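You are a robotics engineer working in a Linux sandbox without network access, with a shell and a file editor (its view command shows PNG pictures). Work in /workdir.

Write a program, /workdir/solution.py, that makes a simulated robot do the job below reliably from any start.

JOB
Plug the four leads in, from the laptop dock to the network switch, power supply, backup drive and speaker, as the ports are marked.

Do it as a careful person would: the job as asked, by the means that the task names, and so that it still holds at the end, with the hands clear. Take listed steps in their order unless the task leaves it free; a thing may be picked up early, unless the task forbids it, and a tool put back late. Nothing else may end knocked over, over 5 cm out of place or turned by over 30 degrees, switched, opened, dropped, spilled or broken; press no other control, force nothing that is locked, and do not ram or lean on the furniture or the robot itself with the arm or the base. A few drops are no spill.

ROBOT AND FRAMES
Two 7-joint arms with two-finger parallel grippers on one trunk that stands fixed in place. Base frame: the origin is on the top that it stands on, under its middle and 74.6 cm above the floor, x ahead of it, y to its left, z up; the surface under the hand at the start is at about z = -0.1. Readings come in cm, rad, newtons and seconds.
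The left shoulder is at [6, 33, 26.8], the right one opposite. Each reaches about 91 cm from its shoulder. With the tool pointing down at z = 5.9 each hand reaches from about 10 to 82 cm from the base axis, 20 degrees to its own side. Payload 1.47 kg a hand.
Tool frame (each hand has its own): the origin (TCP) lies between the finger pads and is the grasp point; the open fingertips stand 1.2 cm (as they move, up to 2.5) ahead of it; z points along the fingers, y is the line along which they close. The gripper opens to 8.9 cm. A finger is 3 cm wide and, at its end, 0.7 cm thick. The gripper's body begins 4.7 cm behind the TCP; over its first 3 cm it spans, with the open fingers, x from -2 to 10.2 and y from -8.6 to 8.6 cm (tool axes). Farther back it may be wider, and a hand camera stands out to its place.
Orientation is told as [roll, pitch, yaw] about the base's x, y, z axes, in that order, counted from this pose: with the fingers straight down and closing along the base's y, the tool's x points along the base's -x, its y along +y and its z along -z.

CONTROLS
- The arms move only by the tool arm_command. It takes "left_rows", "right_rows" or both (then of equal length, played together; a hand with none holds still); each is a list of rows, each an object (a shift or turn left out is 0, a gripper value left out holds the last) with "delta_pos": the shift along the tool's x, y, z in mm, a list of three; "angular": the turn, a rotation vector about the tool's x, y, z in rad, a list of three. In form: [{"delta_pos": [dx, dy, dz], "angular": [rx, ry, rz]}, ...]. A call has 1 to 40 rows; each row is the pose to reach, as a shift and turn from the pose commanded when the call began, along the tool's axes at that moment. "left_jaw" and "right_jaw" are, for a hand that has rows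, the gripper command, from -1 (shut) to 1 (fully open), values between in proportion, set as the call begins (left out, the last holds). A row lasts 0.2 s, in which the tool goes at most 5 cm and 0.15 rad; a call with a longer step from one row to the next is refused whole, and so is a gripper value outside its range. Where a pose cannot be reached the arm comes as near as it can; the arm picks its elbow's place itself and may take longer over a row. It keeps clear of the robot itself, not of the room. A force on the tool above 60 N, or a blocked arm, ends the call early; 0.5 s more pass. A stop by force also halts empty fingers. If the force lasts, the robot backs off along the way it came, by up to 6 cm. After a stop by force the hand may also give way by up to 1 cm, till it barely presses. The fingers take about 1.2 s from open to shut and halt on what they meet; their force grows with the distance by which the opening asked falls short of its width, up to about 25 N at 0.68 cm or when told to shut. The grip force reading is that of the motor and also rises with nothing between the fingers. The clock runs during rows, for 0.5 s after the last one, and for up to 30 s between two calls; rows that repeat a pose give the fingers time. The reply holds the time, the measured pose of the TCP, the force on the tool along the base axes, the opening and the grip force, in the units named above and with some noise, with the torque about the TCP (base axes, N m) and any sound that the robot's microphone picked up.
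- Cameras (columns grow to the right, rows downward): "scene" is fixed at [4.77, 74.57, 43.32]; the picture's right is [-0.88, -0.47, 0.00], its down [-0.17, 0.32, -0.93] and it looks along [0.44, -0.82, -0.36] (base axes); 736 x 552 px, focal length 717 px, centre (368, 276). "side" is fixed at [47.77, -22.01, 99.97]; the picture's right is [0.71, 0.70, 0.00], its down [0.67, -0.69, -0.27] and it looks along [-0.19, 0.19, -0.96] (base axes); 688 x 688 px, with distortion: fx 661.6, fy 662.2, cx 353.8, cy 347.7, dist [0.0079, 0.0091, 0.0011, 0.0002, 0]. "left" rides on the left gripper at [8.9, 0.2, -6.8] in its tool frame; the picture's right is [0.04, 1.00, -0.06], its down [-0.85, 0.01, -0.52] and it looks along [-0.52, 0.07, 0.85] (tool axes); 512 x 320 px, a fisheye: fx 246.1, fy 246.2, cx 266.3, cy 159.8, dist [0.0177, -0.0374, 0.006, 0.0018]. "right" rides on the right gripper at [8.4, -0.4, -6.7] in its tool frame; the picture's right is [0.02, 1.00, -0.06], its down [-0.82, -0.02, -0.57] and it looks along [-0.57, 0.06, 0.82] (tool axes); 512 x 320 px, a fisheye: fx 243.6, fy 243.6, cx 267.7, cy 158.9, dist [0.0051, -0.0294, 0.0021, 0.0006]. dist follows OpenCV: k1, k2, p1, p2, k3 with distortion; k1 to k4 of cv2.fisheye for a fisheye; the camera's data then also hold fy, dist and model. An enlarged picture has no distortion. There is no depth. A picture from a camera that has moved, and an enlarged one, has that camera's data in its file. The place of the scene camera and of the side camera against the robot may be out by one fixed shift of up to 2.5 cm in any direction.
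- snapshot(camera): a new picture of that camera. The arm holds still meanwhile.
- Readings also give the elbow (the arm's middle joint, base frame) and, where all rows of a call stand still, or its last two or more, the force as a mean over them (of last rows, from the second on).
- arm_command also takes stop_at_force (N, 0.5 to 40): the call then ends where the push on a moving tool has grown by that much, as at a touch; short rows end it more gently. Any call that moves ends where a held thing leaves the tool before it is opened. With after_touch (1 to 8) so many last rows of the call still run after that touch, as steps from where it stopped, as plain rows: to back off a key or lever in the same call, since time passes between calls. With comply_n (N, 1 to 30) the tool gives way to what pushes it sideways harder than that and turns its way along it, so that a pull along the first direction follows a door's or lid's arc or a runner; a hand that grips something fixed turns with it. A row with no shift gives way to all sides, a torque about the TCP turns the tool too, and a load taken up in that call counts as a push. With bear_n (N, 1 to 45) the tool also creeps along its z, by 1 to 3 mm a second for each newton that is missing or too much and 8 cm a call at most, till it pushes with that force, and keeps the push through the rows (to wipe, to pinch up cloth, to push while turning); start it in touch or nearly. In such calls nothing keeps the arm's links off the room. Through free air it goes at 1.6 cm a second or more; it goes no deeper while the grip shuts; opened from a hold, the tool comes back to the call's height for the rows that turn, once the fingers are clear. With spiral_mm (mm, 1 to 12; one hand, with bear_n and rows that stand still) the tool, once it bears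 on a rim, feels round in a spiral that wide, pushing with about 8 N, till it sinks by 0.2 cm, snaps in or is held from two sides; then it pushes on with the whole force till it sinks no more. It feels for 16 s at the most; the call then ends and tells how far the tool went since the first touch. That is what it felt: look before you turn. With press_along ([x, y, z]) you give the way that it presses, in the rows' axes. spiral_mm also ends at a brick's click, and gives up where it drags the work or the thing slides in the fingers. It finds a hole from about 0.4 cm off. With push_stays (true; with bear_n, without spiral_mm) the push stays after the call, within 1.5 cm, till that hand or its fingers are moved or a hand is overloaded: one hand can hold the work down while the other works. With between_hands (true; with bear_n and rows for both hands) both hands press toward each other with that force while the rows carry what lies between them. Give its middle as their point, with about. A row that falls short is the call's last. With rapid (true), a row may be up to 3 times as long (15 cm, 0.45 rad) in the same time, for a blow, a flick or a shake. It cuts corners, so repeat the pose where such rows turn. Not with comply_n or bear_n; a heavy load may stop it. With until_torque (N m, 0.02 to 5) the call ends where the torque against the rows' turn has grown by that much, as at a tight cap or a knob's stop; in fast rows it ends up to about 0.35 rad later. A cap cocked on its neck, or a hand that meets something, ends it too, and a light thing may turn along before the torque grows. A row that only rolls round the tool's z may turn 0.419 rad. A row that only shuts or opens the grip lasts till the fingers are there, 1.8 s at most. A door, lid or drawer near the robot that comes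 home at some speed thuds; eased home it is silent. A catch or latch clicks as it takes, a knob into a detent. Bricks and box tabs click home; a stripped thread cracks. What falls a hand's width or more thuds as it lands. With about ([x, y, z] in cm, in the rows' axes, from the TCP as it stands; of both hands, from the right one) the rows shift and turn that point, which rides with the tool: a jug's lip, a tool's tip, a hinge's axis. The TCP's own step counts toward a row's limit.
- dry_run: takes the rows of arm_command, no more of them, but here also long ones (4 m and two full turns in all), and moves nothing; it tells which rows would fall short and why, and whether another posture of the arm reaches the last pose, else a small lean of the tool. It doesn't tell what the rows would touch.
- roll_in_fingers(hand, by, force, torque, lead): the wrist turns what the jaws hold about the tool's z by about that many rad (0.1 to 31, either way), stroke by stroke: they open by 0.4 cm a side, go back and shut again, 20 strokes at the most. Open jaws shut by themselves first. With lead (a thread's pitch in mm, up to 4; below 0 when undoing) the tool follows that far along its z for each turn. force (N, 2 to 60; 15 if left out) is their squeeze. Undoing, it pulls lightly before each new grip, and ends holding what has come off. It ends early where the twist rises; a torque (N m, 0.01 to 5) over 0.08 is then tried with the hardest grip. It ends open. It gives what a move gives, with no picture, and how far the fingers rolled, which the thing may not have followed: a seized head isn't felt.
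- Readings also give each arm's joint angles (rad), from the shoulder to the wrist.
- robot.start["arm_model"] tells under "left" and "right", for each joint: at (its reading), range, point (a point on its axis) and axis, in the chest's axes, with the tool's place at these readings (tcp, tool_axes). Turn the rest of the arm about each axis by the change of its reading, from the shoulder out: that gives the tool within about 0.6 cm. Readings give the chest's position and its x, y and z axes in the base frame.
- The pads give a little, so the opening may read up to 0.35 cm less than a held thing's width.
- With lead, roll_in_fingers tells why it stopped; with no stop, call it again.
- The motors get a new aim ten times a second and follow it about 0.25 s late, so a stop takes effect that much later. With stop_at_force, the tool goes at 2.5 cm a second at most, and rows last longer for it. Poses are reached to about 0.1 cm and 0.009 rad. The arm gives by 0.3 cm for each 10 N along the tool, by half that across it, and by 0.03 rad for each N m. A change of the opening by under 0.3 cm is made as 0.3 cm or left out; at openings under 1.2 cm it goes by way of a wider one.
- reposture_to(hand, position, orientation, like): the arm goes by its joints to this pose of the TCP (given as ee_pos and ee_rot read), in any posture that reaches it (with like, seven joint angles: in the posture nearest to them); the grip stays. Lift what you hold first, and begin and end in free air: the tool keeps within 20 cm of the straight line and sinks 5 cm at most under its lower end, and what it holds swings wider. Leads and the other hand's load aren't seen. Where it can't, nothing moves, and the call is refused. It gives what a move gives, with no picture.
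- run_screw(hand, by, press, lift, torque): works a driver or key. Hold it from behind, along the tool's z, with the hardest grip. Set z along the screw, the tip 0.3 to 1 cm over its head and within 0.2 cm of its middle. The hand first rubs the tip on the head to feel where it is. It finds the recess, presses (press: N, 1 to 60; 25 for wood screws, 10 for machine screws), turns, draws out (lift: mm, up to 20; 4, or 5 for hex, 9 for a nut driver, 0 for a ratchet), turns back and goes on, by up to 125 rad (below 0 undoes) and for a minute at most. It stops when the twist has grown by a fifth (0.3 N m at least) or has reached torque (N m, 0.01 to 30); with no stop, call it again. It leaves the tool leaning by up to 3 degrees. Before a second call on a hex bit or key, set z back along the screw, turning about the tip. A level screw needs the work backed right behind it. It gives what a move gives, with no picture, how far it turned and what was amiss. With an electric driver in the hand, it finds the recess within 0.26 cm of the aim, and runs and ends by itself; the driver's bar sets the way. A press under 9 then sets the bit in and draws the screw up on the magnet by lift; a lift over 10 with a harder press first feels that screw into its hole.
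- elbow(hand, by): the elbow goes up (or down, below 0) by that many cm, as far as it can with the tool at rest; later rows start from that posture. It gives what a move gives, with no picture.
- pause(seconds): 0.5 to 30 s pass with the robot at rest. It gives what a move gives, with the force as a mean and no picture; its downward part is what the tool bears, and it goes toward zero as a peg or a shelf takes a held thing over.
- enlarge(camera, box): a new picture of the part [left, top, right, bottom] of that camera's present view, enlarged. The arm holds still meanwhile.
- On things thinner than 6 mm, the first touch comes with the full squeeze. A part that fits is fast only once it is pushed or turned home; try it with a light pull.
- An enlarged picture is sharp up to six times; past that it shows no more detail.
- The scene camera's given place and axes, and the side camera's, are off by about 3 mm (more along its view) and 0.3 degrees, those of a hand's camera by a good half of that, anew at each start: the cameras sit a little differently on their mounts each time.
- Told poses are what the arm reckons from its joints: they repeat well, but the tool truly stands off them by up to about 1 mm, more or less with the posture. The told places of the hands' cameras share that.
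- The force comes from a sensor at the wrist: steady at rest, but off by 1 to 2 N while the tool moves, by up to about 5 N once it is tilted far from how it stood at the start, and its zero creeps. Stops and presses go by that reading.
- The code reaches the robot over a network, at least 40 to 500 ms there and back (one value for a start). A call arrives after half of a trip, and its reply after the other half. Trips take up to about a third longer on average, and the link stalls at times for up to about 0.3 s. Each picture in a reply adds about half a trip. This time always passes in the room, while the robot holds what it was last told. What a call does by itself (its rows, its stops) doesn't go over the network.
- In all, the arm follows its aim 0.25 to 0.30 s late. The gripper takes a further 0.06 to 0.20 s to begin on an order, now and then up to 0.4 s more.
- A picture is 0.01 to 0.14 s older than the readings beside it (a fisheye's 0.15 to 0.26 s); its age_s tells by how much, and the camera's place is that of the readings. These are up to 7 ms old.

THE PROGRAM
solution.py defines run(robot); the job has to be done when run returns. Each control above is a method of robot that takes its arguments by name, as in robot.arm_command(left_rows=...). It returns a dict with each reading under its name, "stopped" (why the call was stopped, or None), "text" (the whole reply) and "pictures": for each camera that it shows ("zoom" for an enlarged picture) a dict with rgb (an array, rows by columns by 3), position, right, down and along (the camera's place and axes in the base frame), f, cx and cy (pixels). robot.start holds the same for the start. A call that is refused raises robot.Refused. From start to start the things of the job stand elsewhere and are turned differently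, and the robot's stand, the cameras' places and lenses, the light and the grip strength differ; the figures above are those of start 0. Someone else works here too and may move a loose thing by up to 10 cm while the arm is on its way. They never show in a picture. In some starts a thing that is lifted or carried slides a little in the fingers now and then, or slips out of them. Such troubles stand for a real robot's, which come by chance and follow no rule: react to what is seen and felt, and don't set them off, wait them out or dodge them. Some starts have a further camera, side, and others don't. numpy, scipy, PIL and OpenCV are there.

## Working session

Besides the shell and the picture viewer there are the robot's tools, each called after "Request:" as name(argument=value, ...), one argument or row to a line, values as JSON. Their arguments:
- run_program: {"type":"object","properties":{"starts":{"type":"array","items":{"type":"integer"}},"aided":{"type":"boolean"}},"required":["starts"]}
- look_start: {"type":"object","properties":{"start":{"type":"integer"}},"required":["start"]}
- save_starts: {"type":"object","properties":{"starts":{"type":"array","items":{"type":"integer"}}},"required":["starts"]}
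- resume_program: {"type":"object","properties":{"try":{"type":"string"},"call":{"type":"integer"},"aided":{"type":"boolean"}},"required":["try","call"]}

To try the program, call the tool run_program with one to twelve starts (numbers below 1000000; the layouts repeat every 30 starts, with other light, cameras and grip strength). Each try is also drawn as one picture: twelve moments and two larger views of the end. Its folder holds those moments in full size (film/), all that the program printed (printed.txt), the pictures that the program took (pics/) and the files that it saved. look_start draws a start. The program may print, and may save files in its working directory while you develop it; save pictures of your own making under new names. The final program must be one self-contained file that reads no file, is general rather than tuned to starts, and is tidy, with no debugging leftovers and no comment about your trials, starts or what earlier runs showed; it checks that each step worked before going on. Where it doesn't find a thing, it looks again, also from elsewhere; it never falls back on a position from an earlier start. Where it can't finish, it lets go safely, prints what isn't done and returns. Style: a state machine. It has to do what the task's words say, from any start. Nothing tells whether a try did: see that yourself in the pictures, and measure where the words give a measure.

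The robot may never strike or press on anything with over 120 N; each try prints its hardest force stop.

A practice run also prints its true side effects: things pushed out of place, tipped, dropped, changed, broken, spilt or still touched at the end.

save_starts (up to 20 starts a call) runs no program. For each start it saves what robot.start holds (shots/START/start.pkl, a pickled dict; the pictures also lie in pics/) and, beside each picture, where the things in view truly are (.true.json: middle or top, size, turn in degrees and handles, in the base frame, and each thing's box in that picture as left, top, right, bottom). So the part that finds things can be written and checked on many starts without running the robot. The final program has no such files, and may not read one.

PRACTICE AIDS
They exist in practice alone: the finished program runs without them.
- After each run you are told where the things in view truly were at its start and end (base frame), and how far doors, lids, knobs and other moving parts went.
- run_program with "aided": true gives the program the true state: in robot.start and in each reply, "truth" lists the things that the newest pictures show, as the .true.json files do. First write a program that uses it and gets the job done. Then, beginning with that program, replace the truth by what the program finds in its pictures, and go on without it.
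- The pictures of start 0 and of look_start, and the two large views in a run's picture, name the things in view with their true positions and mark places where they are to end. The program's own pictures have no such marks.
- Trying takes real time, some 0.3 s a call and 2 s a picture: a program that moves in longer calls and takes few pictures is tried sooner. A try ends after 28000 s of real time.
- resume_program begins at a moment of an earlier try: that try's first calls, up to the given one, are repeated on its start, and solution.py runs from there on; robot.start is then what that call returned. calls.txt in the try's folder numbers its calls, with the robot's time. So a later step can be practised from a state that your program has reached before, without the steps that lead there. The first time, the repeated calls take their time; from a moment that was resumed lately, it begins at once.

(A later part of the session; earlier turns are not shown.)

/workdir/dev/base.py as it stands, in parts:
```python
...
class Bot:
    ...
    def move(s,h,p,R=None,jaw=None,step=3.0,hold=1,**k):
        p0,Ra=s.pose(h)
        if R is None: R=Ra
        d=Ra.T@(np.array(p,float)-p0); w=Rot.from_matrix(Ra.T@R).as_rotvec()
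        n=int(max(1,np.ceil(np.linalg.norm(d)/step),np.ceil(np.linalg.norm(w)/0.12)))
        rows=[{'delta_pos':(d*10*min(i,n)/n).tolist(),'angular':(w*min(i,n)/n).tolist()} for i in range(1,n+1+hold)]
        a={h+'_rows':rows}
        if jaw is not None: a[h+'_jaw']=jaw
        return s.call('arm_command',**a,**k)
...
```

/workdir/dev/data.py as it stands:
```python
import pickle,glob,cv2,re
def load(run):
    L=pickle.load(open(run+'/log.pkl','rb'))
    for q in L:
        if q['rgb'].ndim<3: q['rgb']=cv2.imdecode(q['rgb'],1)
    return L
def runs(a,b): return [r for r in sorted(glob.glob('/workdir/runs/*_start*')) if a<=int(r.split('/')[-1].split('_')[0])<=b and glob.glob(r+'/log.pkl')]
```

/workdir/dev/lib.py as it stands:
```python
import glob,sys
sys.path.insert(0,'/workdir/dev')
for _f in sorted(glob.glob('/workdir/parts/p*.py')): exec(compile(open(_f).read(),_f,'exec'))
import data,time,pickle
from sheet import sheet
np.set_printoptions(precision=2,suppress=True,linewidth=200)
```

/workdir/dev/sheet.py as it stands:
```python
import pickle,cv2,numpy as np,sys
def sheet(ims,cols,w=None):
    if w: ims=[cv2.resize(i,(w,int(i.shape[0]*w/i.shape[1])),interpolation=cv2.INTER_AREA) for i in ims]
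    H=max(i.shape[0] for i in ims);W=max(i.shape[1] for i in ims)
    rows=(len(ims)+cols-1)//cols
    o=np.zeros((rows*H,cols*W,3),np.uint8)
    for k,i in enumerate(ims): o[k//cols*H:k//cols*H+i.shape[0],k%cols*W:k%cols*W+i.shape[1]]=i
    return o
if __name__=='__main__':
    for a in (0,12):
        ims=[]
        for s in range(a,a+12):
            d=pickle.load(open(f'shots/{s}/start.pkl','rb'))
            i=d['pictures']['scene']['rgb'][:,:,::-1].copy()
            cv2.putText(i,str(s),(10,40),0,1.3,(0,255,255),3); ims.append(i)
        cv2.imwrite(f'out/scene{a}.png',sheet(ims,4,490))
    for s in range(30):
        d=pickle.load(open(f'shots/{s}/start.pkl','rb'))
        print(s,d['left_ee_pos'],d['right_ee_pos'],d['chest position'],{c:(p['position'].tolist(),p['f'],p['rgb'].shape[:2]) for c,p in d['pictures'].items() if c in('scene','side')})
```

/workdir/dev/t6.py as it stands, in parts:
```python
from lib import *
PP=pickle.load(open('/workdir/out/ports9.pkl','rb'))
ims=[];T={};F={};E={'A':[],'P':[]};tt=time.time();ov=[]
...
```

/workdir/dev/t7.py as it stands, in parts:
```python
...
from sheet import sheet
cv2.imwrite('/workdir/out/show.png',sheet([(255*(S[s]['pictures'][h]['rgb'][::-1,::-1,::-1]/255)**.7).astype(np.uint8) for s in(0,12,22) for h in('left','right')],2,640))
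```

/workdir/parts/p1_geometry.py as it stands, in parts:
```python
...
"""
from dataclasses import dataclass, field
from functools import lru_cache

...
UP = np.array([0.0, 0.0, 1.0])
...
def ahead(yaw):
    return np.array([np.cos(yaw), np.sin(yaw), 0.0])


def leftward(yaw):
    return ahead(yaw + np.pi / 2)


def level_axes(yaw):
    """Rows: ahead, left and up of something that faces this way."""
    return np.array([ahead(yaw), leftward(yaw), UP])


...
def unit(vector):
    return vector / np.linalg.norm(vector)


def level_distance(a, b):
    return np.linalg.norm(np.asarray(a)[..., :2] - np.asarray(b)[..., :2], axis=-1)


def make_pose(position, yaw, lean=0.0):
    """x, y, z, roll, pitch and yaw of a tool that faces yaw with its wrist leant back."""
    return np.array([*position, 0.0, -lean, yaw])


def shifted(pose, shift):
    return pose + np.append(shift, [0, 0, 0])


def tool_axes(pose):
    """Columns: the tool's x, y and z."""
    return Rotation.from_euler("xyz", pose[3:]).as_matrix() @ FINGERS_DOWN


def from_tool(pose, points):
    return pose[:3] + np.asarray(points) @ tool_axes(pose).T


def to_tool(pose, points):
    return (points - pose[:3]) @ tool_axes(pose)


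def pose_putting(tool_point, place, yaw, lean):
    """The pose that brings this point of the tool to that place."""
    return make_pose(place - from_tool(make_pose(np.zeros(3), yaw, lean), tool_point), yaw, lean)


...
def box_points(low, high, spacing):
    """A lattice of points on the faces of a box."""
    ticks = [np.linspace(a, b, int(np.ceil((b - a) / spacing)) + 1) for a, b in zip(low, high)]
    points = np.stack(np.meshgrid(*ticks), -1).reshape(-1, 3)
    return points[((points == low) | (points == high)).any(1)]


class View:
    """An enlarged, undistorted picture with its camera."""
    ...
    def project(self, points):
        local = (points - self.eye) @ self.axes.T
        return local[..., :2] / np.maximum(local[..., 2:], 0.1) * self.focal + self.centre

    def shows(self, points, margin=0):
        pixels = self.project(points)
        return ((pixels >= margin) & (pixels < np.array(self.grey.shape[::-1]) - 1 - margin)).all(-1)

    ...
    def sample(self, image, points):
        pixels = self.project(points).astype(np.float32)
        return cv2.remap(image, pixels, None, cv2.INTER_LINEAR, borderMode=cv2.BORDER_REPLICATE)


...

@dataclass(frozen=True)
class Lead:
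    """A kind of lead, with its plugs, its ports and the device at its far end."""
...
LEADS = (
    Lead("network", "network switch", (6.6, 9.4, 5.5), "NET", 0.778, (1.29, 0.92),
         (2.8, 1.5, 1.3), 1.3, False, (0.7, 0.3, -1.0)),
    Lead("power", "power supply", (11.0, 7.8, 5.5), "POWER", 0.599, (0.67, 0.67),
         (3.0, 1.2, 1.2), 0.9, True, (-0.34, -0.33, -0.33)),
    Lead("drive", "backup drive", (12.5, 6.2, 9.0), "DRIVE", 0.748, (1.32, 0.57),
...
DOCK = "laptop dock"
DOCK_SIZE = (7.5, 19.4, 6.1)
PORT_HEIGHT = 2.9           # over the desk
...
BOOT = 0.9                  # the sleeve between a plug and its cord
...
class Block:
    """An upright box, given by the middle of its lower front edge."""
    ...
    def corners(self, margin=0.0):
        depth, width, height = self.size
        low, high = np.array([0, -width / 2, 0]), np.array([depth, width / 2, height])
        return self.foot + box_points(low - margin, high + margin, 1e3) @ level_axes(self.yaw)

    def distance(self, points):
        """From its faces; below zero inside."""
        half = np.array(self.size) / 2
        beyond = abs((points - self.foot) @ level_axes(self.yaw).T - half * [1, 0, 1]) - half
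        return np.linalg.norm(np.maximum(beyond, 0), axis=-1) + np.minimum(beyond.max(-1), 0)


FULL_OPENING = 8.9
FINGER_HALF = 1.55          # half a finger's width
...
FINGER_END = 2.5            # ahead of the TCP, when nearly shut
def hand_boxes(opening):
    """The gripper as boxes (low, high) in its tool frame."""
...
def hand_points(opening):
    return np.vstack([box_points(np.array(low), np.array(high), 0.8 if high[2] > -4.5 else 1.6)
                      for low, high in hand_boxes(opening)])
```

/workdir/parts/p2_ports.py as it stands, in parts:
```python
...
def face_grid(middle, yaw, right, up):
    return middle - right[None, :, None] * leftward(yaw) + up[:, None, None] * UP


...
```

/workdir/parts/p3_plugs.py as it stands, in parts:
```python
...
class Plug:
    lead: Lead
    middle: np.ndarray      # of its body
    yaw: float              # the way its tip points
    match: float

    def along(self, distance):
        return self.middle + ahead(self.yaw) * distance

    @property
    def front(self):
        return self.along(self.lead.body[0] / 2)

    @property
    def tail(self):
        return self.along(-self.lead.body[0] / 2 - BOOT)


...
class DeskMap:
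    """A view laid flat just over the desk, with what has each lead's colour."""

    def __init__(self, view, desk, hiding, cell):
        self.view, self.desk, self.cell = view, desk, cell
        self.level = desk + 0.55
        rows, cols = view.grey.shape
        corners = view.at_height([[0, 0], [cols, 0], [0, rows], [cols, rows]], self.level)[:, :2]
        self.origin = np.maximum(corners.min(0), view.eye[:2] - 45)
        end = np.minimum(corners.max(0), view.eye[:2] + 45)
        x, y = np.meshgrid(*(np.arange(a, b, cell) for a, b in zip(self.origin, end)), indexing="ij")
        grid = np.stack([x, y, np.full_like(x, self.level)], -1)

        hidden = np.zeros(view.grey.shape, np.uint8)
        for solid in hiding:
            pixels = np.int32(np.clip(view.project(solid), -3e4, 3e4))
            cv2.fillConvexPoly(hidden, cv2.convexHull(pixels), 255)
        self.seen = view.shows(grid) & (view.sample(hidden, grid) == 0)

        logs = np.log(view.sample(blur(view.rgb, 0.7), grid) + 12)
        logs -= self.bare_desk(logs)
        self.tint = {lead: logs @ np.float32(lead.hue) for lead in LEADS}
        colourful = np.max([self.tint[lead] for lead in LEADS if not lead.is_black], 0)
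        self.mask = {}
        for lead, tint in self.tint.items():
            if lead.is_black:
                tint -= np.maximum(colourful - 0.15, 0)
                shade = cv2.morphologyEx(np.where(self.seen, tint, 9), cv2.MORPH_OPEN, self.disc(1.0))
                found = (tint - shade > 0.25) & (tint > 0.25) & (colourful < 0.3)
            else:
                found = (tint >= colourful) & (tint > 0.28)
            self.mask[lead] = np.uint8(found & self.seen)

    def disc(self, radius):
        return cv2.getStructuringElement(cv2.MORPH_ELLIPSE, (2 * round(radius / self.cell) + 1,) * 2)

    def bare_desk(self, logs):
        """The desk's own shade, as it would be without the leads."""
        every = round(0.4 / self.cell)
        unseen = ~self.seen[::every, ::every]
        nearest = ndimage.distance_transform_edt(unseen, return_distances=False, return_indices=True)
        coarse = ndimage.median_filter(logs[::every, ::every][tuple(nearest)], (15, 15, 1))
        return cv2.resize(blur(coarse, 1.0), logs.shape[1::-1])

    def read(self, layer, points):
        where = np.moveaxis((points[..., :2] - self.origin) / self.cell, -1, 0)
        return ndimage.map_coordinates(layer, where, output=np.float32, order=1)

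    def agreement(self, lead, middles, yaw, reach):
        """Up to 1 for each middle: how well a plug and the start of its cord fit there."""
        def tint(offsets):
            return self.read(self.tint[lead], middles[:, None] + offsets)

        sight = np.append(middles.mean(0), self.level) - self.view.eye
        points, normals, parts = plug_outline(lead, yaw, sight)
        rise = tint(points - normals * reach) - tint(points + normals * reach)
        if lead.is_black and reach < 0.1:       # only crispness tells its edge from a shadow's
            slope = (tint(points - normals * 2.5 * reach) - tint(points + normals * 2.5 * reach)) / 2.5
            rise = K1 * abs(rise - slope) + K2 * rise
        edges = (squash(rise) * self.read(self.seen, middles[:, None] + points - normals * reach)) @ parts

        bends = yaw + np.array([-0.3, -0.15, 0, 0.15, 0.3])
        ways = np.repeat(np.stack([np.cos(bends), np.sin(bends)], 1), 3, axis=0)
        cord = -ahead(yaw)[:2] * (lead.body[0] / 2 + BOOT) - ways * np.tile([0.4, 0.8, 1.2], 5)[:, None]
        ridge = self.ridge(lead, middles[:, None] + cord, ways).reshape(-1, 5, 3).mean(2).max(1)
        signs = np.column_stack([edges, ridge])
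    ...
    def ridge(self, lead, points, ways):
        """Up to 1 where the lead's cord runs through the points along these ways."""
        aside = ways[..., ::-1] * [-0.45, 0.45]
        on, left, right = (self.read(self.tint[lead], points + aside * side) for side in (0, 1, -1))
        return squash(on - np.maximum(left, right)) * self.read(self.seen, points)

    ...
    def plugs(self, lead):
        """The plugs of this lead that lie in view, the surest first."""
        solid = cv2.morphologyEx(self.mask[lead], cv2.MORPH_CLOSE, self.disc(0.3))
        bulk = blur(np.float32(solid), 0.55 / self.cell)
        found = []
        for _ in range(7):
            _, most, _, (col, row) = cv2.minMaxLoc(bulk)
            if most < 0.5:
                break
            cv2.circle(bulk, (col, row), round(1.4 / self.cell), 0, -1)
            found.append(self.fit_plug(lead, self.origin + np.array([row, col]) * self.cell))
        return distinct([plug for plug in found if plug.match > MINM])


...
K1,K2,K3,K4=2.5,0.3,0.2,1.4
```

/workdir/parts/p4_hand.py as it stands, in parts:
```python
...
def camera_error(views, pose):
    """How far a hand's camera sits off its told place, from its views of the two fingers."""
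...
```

View /workdir/out/show.png

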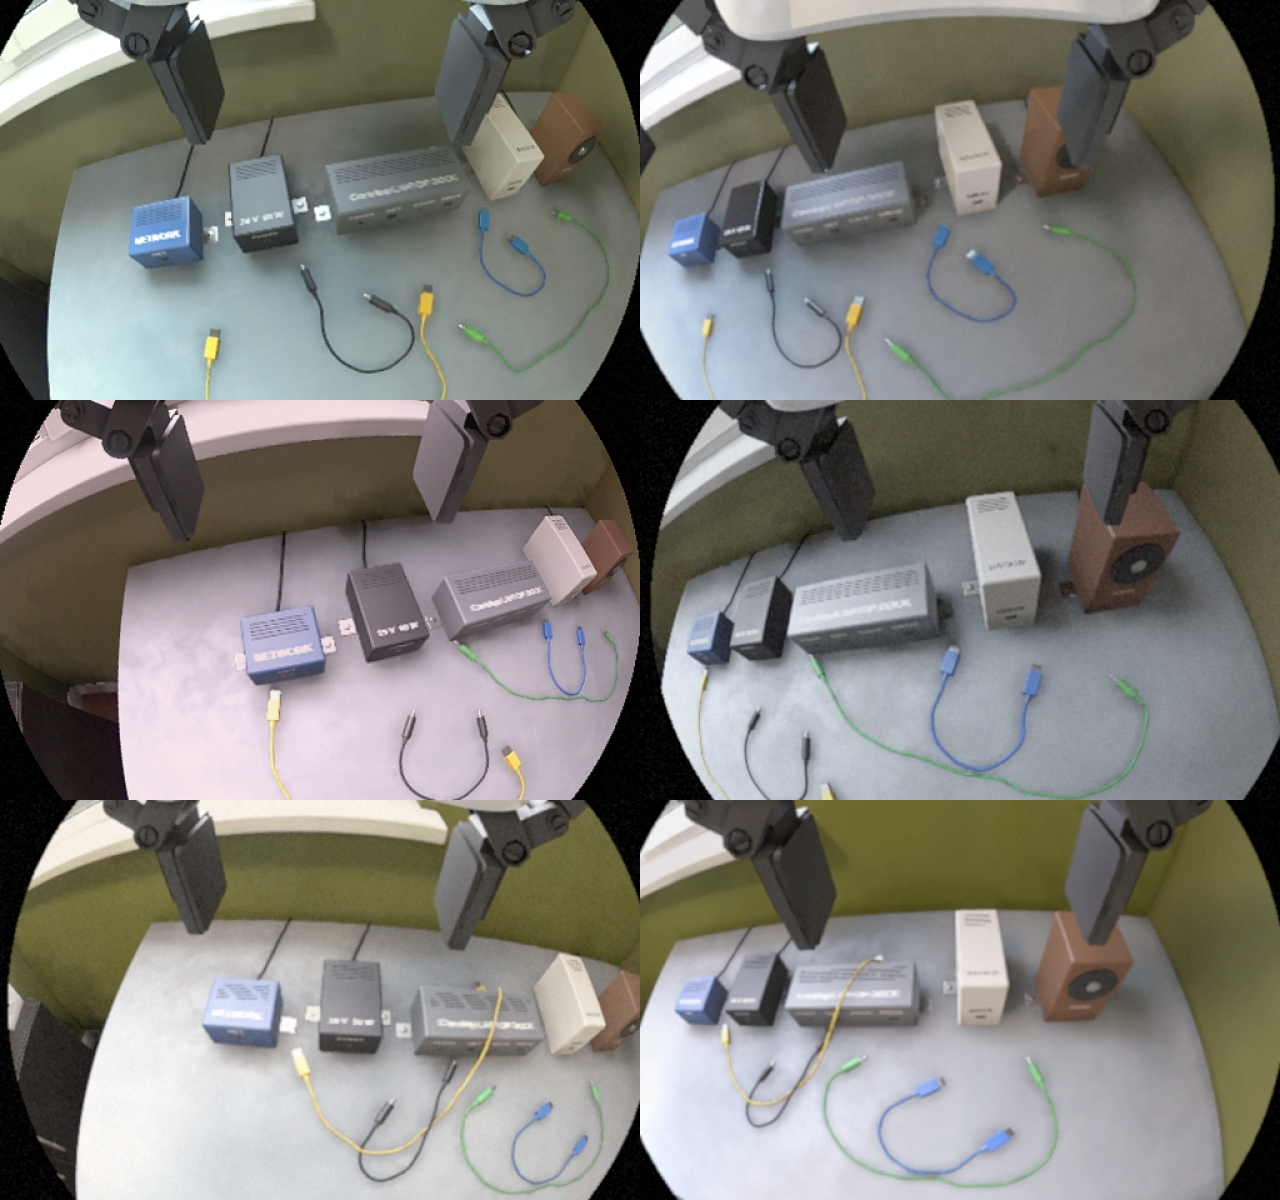

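```bash
cd /workdir && cat >> parts/p4_hand.py <<'E'


class Setback(Exception):
    """A step did not work out."""


# With the wrist folded over like this, the last joint is in mid-range when the hand faces ahead.
POSTURES = {"left": [1.4, -0.45, -1.0, 2.1, 2.7, -1.25, 0.6],
            "right": [-1.0, -0.4, 0.9, 2.1, -2.8, -1.25, -0.4]}
RESTS = {"left": make_pose([27, 38, 27], 0.0), "right": make_pose([28, -29, 27], 0.0)}
SHOULDERS = {"left": np.array([6.0, 33.0]), "right": np.array([6.0, -33.0])}


class Hand:
    """One arm with its gripper and camera."""

    def __init__(self, robot, name):
        self.robot, self.name = robot, name
        self.note(robot.start)
        self.lens = View(robot.start["pictures"][name])
        self.eye = to_tool(self.pose, self.lens.eye)
        self.eye_axes = self.lens.axes @ tool_axes(self.pose)
        self.eye_error = np.zeros(3)

    def note(self, reply):
        self.pose = np.array([*reply[self.name + "_ee_pos"], *reply[self.name + "_ee_rot"]], float)
        self.force = np.array(reply[self.name + "_wrist_force"], float)
        self.opening = reply[self.name + "_opening"]
        return reply

    def rows(self, poses):
        return {self.name + "_rows": [
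            {"delta_pos": (10 * to_tool(self.pose, pose[:3])).tolist(),
             "angular": Rotation.from_matrix(tool_axes(self.pose).T @ tool_axes(pose)).as_rotvec().tolist()}
            for pose in poses]}

    def command(self, poses, opening=None, **options):
        if opening is not None:
            options[self.name + "_jaw"] = 2 * opening / FULL_OPENING - 1
        return self.note(self.robot.arm_command(**self.rows(poses), **options))

    def reaches(self, *poses):
        return "fall short" not in self.robot.dry_run(**self.rows(poses))["text"]

    def move(self, *poses, step=4.0, opening=None, guard=None):
        """Go through the poses; False if a push of guard newtons or the arm's reach ends it early."""
        path = [self.pose]
        for pose in poses:
            change = pose - path[-1]
            count = np.ceil(max(np.linalg.norm(change[:3]) / step, np.linalg.norm(change[3:]) / 0.12))
            path += list(np.linspace(path[-1], pose, int(count) + 1)[1:])
        path = path[1:] + [path[-1]]
        options = {"stop_at_force": guard} if guard else {}
        for first in range(0, len(path), 40):
            part = path[first:first + 40]
            reply = self.command(part, opening, **options)
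            if reply["stopped"] or np.linalg.norm((part[-1] - self.pose) * [1, 1, 1, 10, 10, 10]) > 0.9:
                return False
        return True

    def shift(self, by, **options):
        return self.move(shifted(self.pose, by), **options)

    def set_opening(self, opening):
        self.command([self.pose] * 3, opening)

    def take_posture(self):
        rest = RESTS[self.name]
        self.move(make_pose([rest[0], self.pose[1], 30], self.pose[5]))
        self.note(self.robot.reposture_to(hand=self.name, position=rest[:3].tolist(),
                                          orientation=rest[3:].tolist(), like=POSTURES[self.name]))

    def look(self, point, radius):
        """An enlarged view of what lies within the radius of the point."""
        local = self.eye_axes @ (to_tool(self.pose, point) - self.eye)
        middle = self.lens.centre + self.lens.focal * np.arccos(unit(local)[2]) * unit(local[:2] + 1e-9)
        half = round(self.lens.focal * np.arctan(radius / np.linalg.norm(local)))
        col, row = np.clip(middle, half, np.array(self.lens.grey.shape[::-1]) - half).astype(int).tolist()
        reply = self.robot.enlarge(camera=self.name, box=[col - half, row - half, col + half, row + half])
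        return View(reply["pictures"]["zoom"], tool_axes(self.pose) @ self.eye_error)

    def calibrate(self):
        self.set_opening(FULL_OPENING)
        views = [self.look(from_tool(self.pose, [0.3, 4.6 * side, 0.8]), 2.3) for side in (-1, 1)]
        self.eye_error = self.eye_error + camera_error(views, self.pose)

    def solids(self):
        """The corners of the gripper's parts that stand in its camera's view."""
        return [from_tool(self.pose, box_points(np.array(low) - 0.1, np.array(high) + 0.1, 1e3))
                for low, high in hand_boxes(self.opening) if high[2] > -4.0]
E
python - <<'E'
s=open('parts/p3_plugs.py').read()
a=s.index("        return distinct([plug for plug in found")
s=s[:a]+'''        if lead.is_black:
            coloured = [plug for other in LEADS if not other.is_black for plug in self.plugs(other)]
            found = [plug for plug in found if all(level_distance(plug.middle, c.middle) > 1.25 for c in coloured)]
        return distinct([plug for plug in found if plug.match > LIKELY])

    def cord(self, plug):
        """Points half a centimetre apart along the cord, from this plug as far as it can be followed."""
        bends = np.linspace(-0.3, 0.3, 7)
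        paths, headings, scores = plug.tail[None, None, :2], np.array([plug.yaw + np.pi]), np.zeros(1)
        best, best_score = paths[0], 0.0
        while scores[0] > best_score - 3.5 and paths.shape[1] < 130:
            headings = (headings[:, None] + bends).ravel()
            ways = np.stack([np.cos(headings), np.sin(headings)], 1)
            paths = np.repeat(paths, len(bends), axis=0)
            ends = paths[:, -1] + CORD_STEP * ways
            scores = (scores[:, None] - 3 * bends ** 2).ravel() + self.ridge(plug.lead, ends, ways).clip(0) - 0.35
            order = np.argsort(-scores)
            cells = np.round(np.column_stack([ends / 0.15, headings / 0.15]))[order]
            kept = order[np.sort(np.unique(cells, axis=0, return_index=True)[1])[:60]]
            paths, headings, scores = np.hstack([paths, ends[:, None]])[kept], headings[kept], scores[kept]
            if scores[0] > best_score:
                best, best_score = paths[0], scores[0]
        return np.column_stack([best, np.full(len(best), self.desk)])

    def clutter(self, lead, middle, yaw, half_length, half_width):
        """The area that other leads cover in a rectangle; what is merely dark counts for little."""
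        along, across = np.meshgrid(np.arange(-half_length, half_length, 0.1), np.arange(-half_width, half_width, 0.1))
        points = middle + along[..., None] * ahead(yaw) + across[..., None] * leftward(yaw)
        return 0.01 * sum(self.read(self.mask[other], points).sum() * (0.03 if other.is_black else 1)
                          for other in LEADS if other is not lead)


def distinct(plugs):
    """Of plugs that overlap, only the best."""
    def spine(plug):
        return np.linspace(plug.tail, plug.front, 8)

    kept = []
    for plug in sorted(plugs, key=lambda p: -p.match):
        if all(np.sort(level_distance(spine(plug)[:, None], spine(other)).min(1))[1] > 0.95 for other in kept):
            kept.append(plug)
    return kept
'''
s=s.replace("@dataclass\nclass Plug:","LIKELY, SURE = 0.55, 0.74     # a plug's match\nCORD_STEP = 0.5\nK1,K2,K3,K4=2.5,0.3,0.2,1.4\n\n\n@dataclass\nclass Plug:")
s=s.replace("def __init__(self, view, desk, hiding, cell):","def __init__(self, view, desk, hiding, is_desk, cell):").replace("self.seen = view.shows(grid) & (view.sample(hidden, grid) == 0)","self.seen = view.shows(grid) & is_desk(grid) & (view.sample(hidden, grid) == 0)")
s=s.replace('''        for solid in hiding:
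            pixels = np.int32(np.clip(view.project(solid), -3e4, 3e4))
            cv2.fillConvexPoly(hidden, cv2.convexHull(pixels), 255)
''','''        for solid in hiding:
            if ((solid - view.eye) @ view.axes[2]).min() > 1:
                cv2.fillConvexPoly(hidden, cv2.convexHull(np.int32(view.project(solid))), 255)
''')
open('parts/p3_plugs.py','w').write(s)
s=open('parts/p2_ports.py').read()
s=s.replace('''@dataclass
class Port:''','''@dataclass(eq=False)
class Port:''').replace('''    match: float
''','''    match: float
    device: str = ""
    plugged: bool = False
    tries: int = 0
''',1)
open('parts/p2_ports.py','w').write(s)
E
cat > parts/p5_desk.py <<'E'
# ------------------------------------------------------------------- the desk

def grip_pose(plug, lean, floor):
    """The fingers astride a plug's body, their lowest edge at the floor."""
    heel = plug.front - ahead(plug.yaw) * (0.5 + 2 * FINGER_HALF * np.cos(lean))
    return pose_putting([FINGER_HALF, 0, FINGER_END], np.append(heel[:2], floor), plug.yaw, lean)


def plug_points(plug):
    half = np.array(plug.lead.body) / 2
    return plug.middle + box_points(-half, half + [plug.lead.tip, 0, 0], 1.0) @ level_axes(plug.yaw)


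def plug_at(port, gap=0.0):
    """A plug on a port's axis, its body this far from the device."""
    return Plug(port.lead, port.mouth - ahead(port.yaw) * (gap + port.lead.body[0] / 2), port.yaw, 1.0)


class Desk:
    """The row of devices with its ports, and the room that it leaves for the hands."""

    def __init__(self, pairs):
        """Pairs: the two ports of each lead.  The dock's are those that stand closest together."""
        on_dock = min(product(*pairs), key=lambda ports: np.std([port.mouth[1] for port in ports]))
        self.ports = [port for pair in pairs for port in sorted(pair, key=lambda p: p not in on_dock)]
        for port in self.ports:
            port.device = DOCK if port in on_dock else port.lead.device
        x, y, z = np.array([port.mouth for port in self.ports]).T
        self.height = np.median(z) - PORT_HEIGHT
        self.yaw = -np.arctan(np.polyfit(y, x, 1)[0])
        for port in self.ports:
            port.yaw = self.yaw
        self.origin = self.under(np.mean([port.mouth for port in on_dock], 0))
        sideways = [self.local(port.mouth)[1] for port in self.ports]
        self.span = min(sideways), max(sideways)

    def under(self, point):
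        return np.append(point[:2], self.height)

    def local(self, points):
        """Behind the devices' faces, to the left of the dock's middle and over the desk."""
        return (points - self.origin) @ level_axes(self.yaw).T

    def before(self, point, distance):
        return self.under(point) - ahead(self.yaw) * distance

    def ends(self, lead):
        return [port for port in self.ports if port.lead is lead]

    def is_desk(self, points):
        behind, sideways, _ = np.moveaxis(self.local(points), -1, 0)
        return (behind < 19) & (points[..., 0] > 0) & (sideways > self.span[0] - 26) & (sideways < self.span[1] + 16)

    def blocks(self, but=None):
        """What stands on the desk: devices, the plugs in their ports (but this one) and the robot."""
        blocks = [Block(self.origin, self.yaw, DOCK_SIZE), Block(self.under([-10, 0]), 0.0, (18, 16, 10))]
        blocks += [Block(self.under(shoulder - [8.3, 0]), 0.0, (16.6, 16.6, 1.2)) for shoulder in SHOULDERS.values()]
        for port in self.ports:
            if port.device != DOCK:
                blocks.append(Block(self.under(port.mouth), self.yaw, port.lead.device_size))
            if port.plugged and port is not but:
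                length, width, height = port.lead.body
                blocks.append(Block(plug_at(port).tail - UP * height / 2, self.yaw, (length + BOOT, width, height)))
        return blocks

    def clearance(self, pose, points, but=None):
        """Between these points of the tool and whatever stands in the way of them from above."""
        points = from_tool(pose, points)
        behind, sideways, _ = self.local(points).T
        gaps = [19 - behind.max(), sideways.min() - self.span[0] + 29]
        for block in self.blocks(but):
            if level_distance(block.foot, pose) < 36:
                gaps.append(block.distance(np.maximum(points, [-np.inf, -np.inf, block.foot[2] + 0.3])).min())
        return min(gaps)

    def route(self, start, goal, points, but=None):
        """Up, across and down to the goal, no higher than these points of the tool need."""
        margin = min(1.2, *(self.clearance(end, points, but) - 0.1 for end in (start, goal)))
        for height in self.height + np.arange(6.0, 22.0):
            first, second = (shifted(end, UP * max(height - end[2], 0)) for end in (start, goal))
            count = 2 + int(level_distance(start, goal) / 1.5 + np.linalg.norm(goal[3:] - start[3:]) / 0.2)
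            if all(self.clearance(pose, points, but) > margin for pose in np.linspace(first, second, count)):
                return first, second, goal
        raise Setback("no clear way")

    def viewpoint(self, hand, point, yaw, slant, distance):
        """A pose whose camera looks down at the point, slanting ahead, from as near as there is room."""
        sight = ahead(yaw) * np.sin(slant) - UP * np.cos(slant)
        for further in range(20):
            pose = pose_putting(hand.eye, point - sight * (distance + further), yaw, max(slant - 0.5, 0))
            if self.clearance(pose, hand_points(FULL_OPENING)) > 1.2:
                return pose
        raise Setback("no room to look")

    def chart(self, hand, point, radius, port=None):
        """Map the desk round a point, or the level of the plug in a port."""
        hiding = hand.solids() + [block.corners(0.05) for block in self.blocks(but=port)]
        level = port.mouth[2] - 0.55 if port else self.height
        return DeskMap(hand.look(point, radius), level, hiding, self.is_desk, 0.1 if radius > 9 else 0.04)
E
sed -i 's/^from dataclasses import dataclass, field/from dataclasses import dataclass\nfrom enum import Enum, auto/; s/^from functools import lru_cache/from functools import lru_cache\nfrom itertools import permutations, product/' parts/p1_geometry.py
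```

```text
(no output)
```

```bash
cd /workdir && cat > dev/t7.py <<'E'
from lib import *
import base
PP=pickle.load(open('/workdir/out/ports9.pkl','rb'))
class Fish(View):
    def __init__(s,p,c): View.__init__(s,p,c); s.p=dict(p); s.p['position']=s.eye
    def project(s,X): return base.project(s.p,X)
ims=[]
for r in data.runs(9,9):
    z,ports=PP[r]; yaw=ports[0][2]; O=ports[0][1]*[1,1,0]+UP*z; l=leftward(yaw)
    n=int(r.split('start')[-1]); q=data.load(r)[4]
    v=Fish(q,0); g=face_grid(O-l*60,yaw,np.arange(-13,14,.06),np.arange(16,-1,-.06))
    i=(255*(v.sample(v.rgb,g)[:,:,::-1]/255)**.6).astype(np.uint8).copy()
    for h in(0,9,12,13,14,15): cv2.line(i,(200,int((16-h)/.06)),(280,int((16-h)/.06)),(0,255,255),1); cv2.putText(i,str(h),(180,int((16-h)/.06)+4),0,.4,(0,255,255))
    ims.append(i)
cv2.imwrite('/workdir/out/show.png',sheet(ims,4))
E
cd dev && python t7.py
```

```text
(no output)
```

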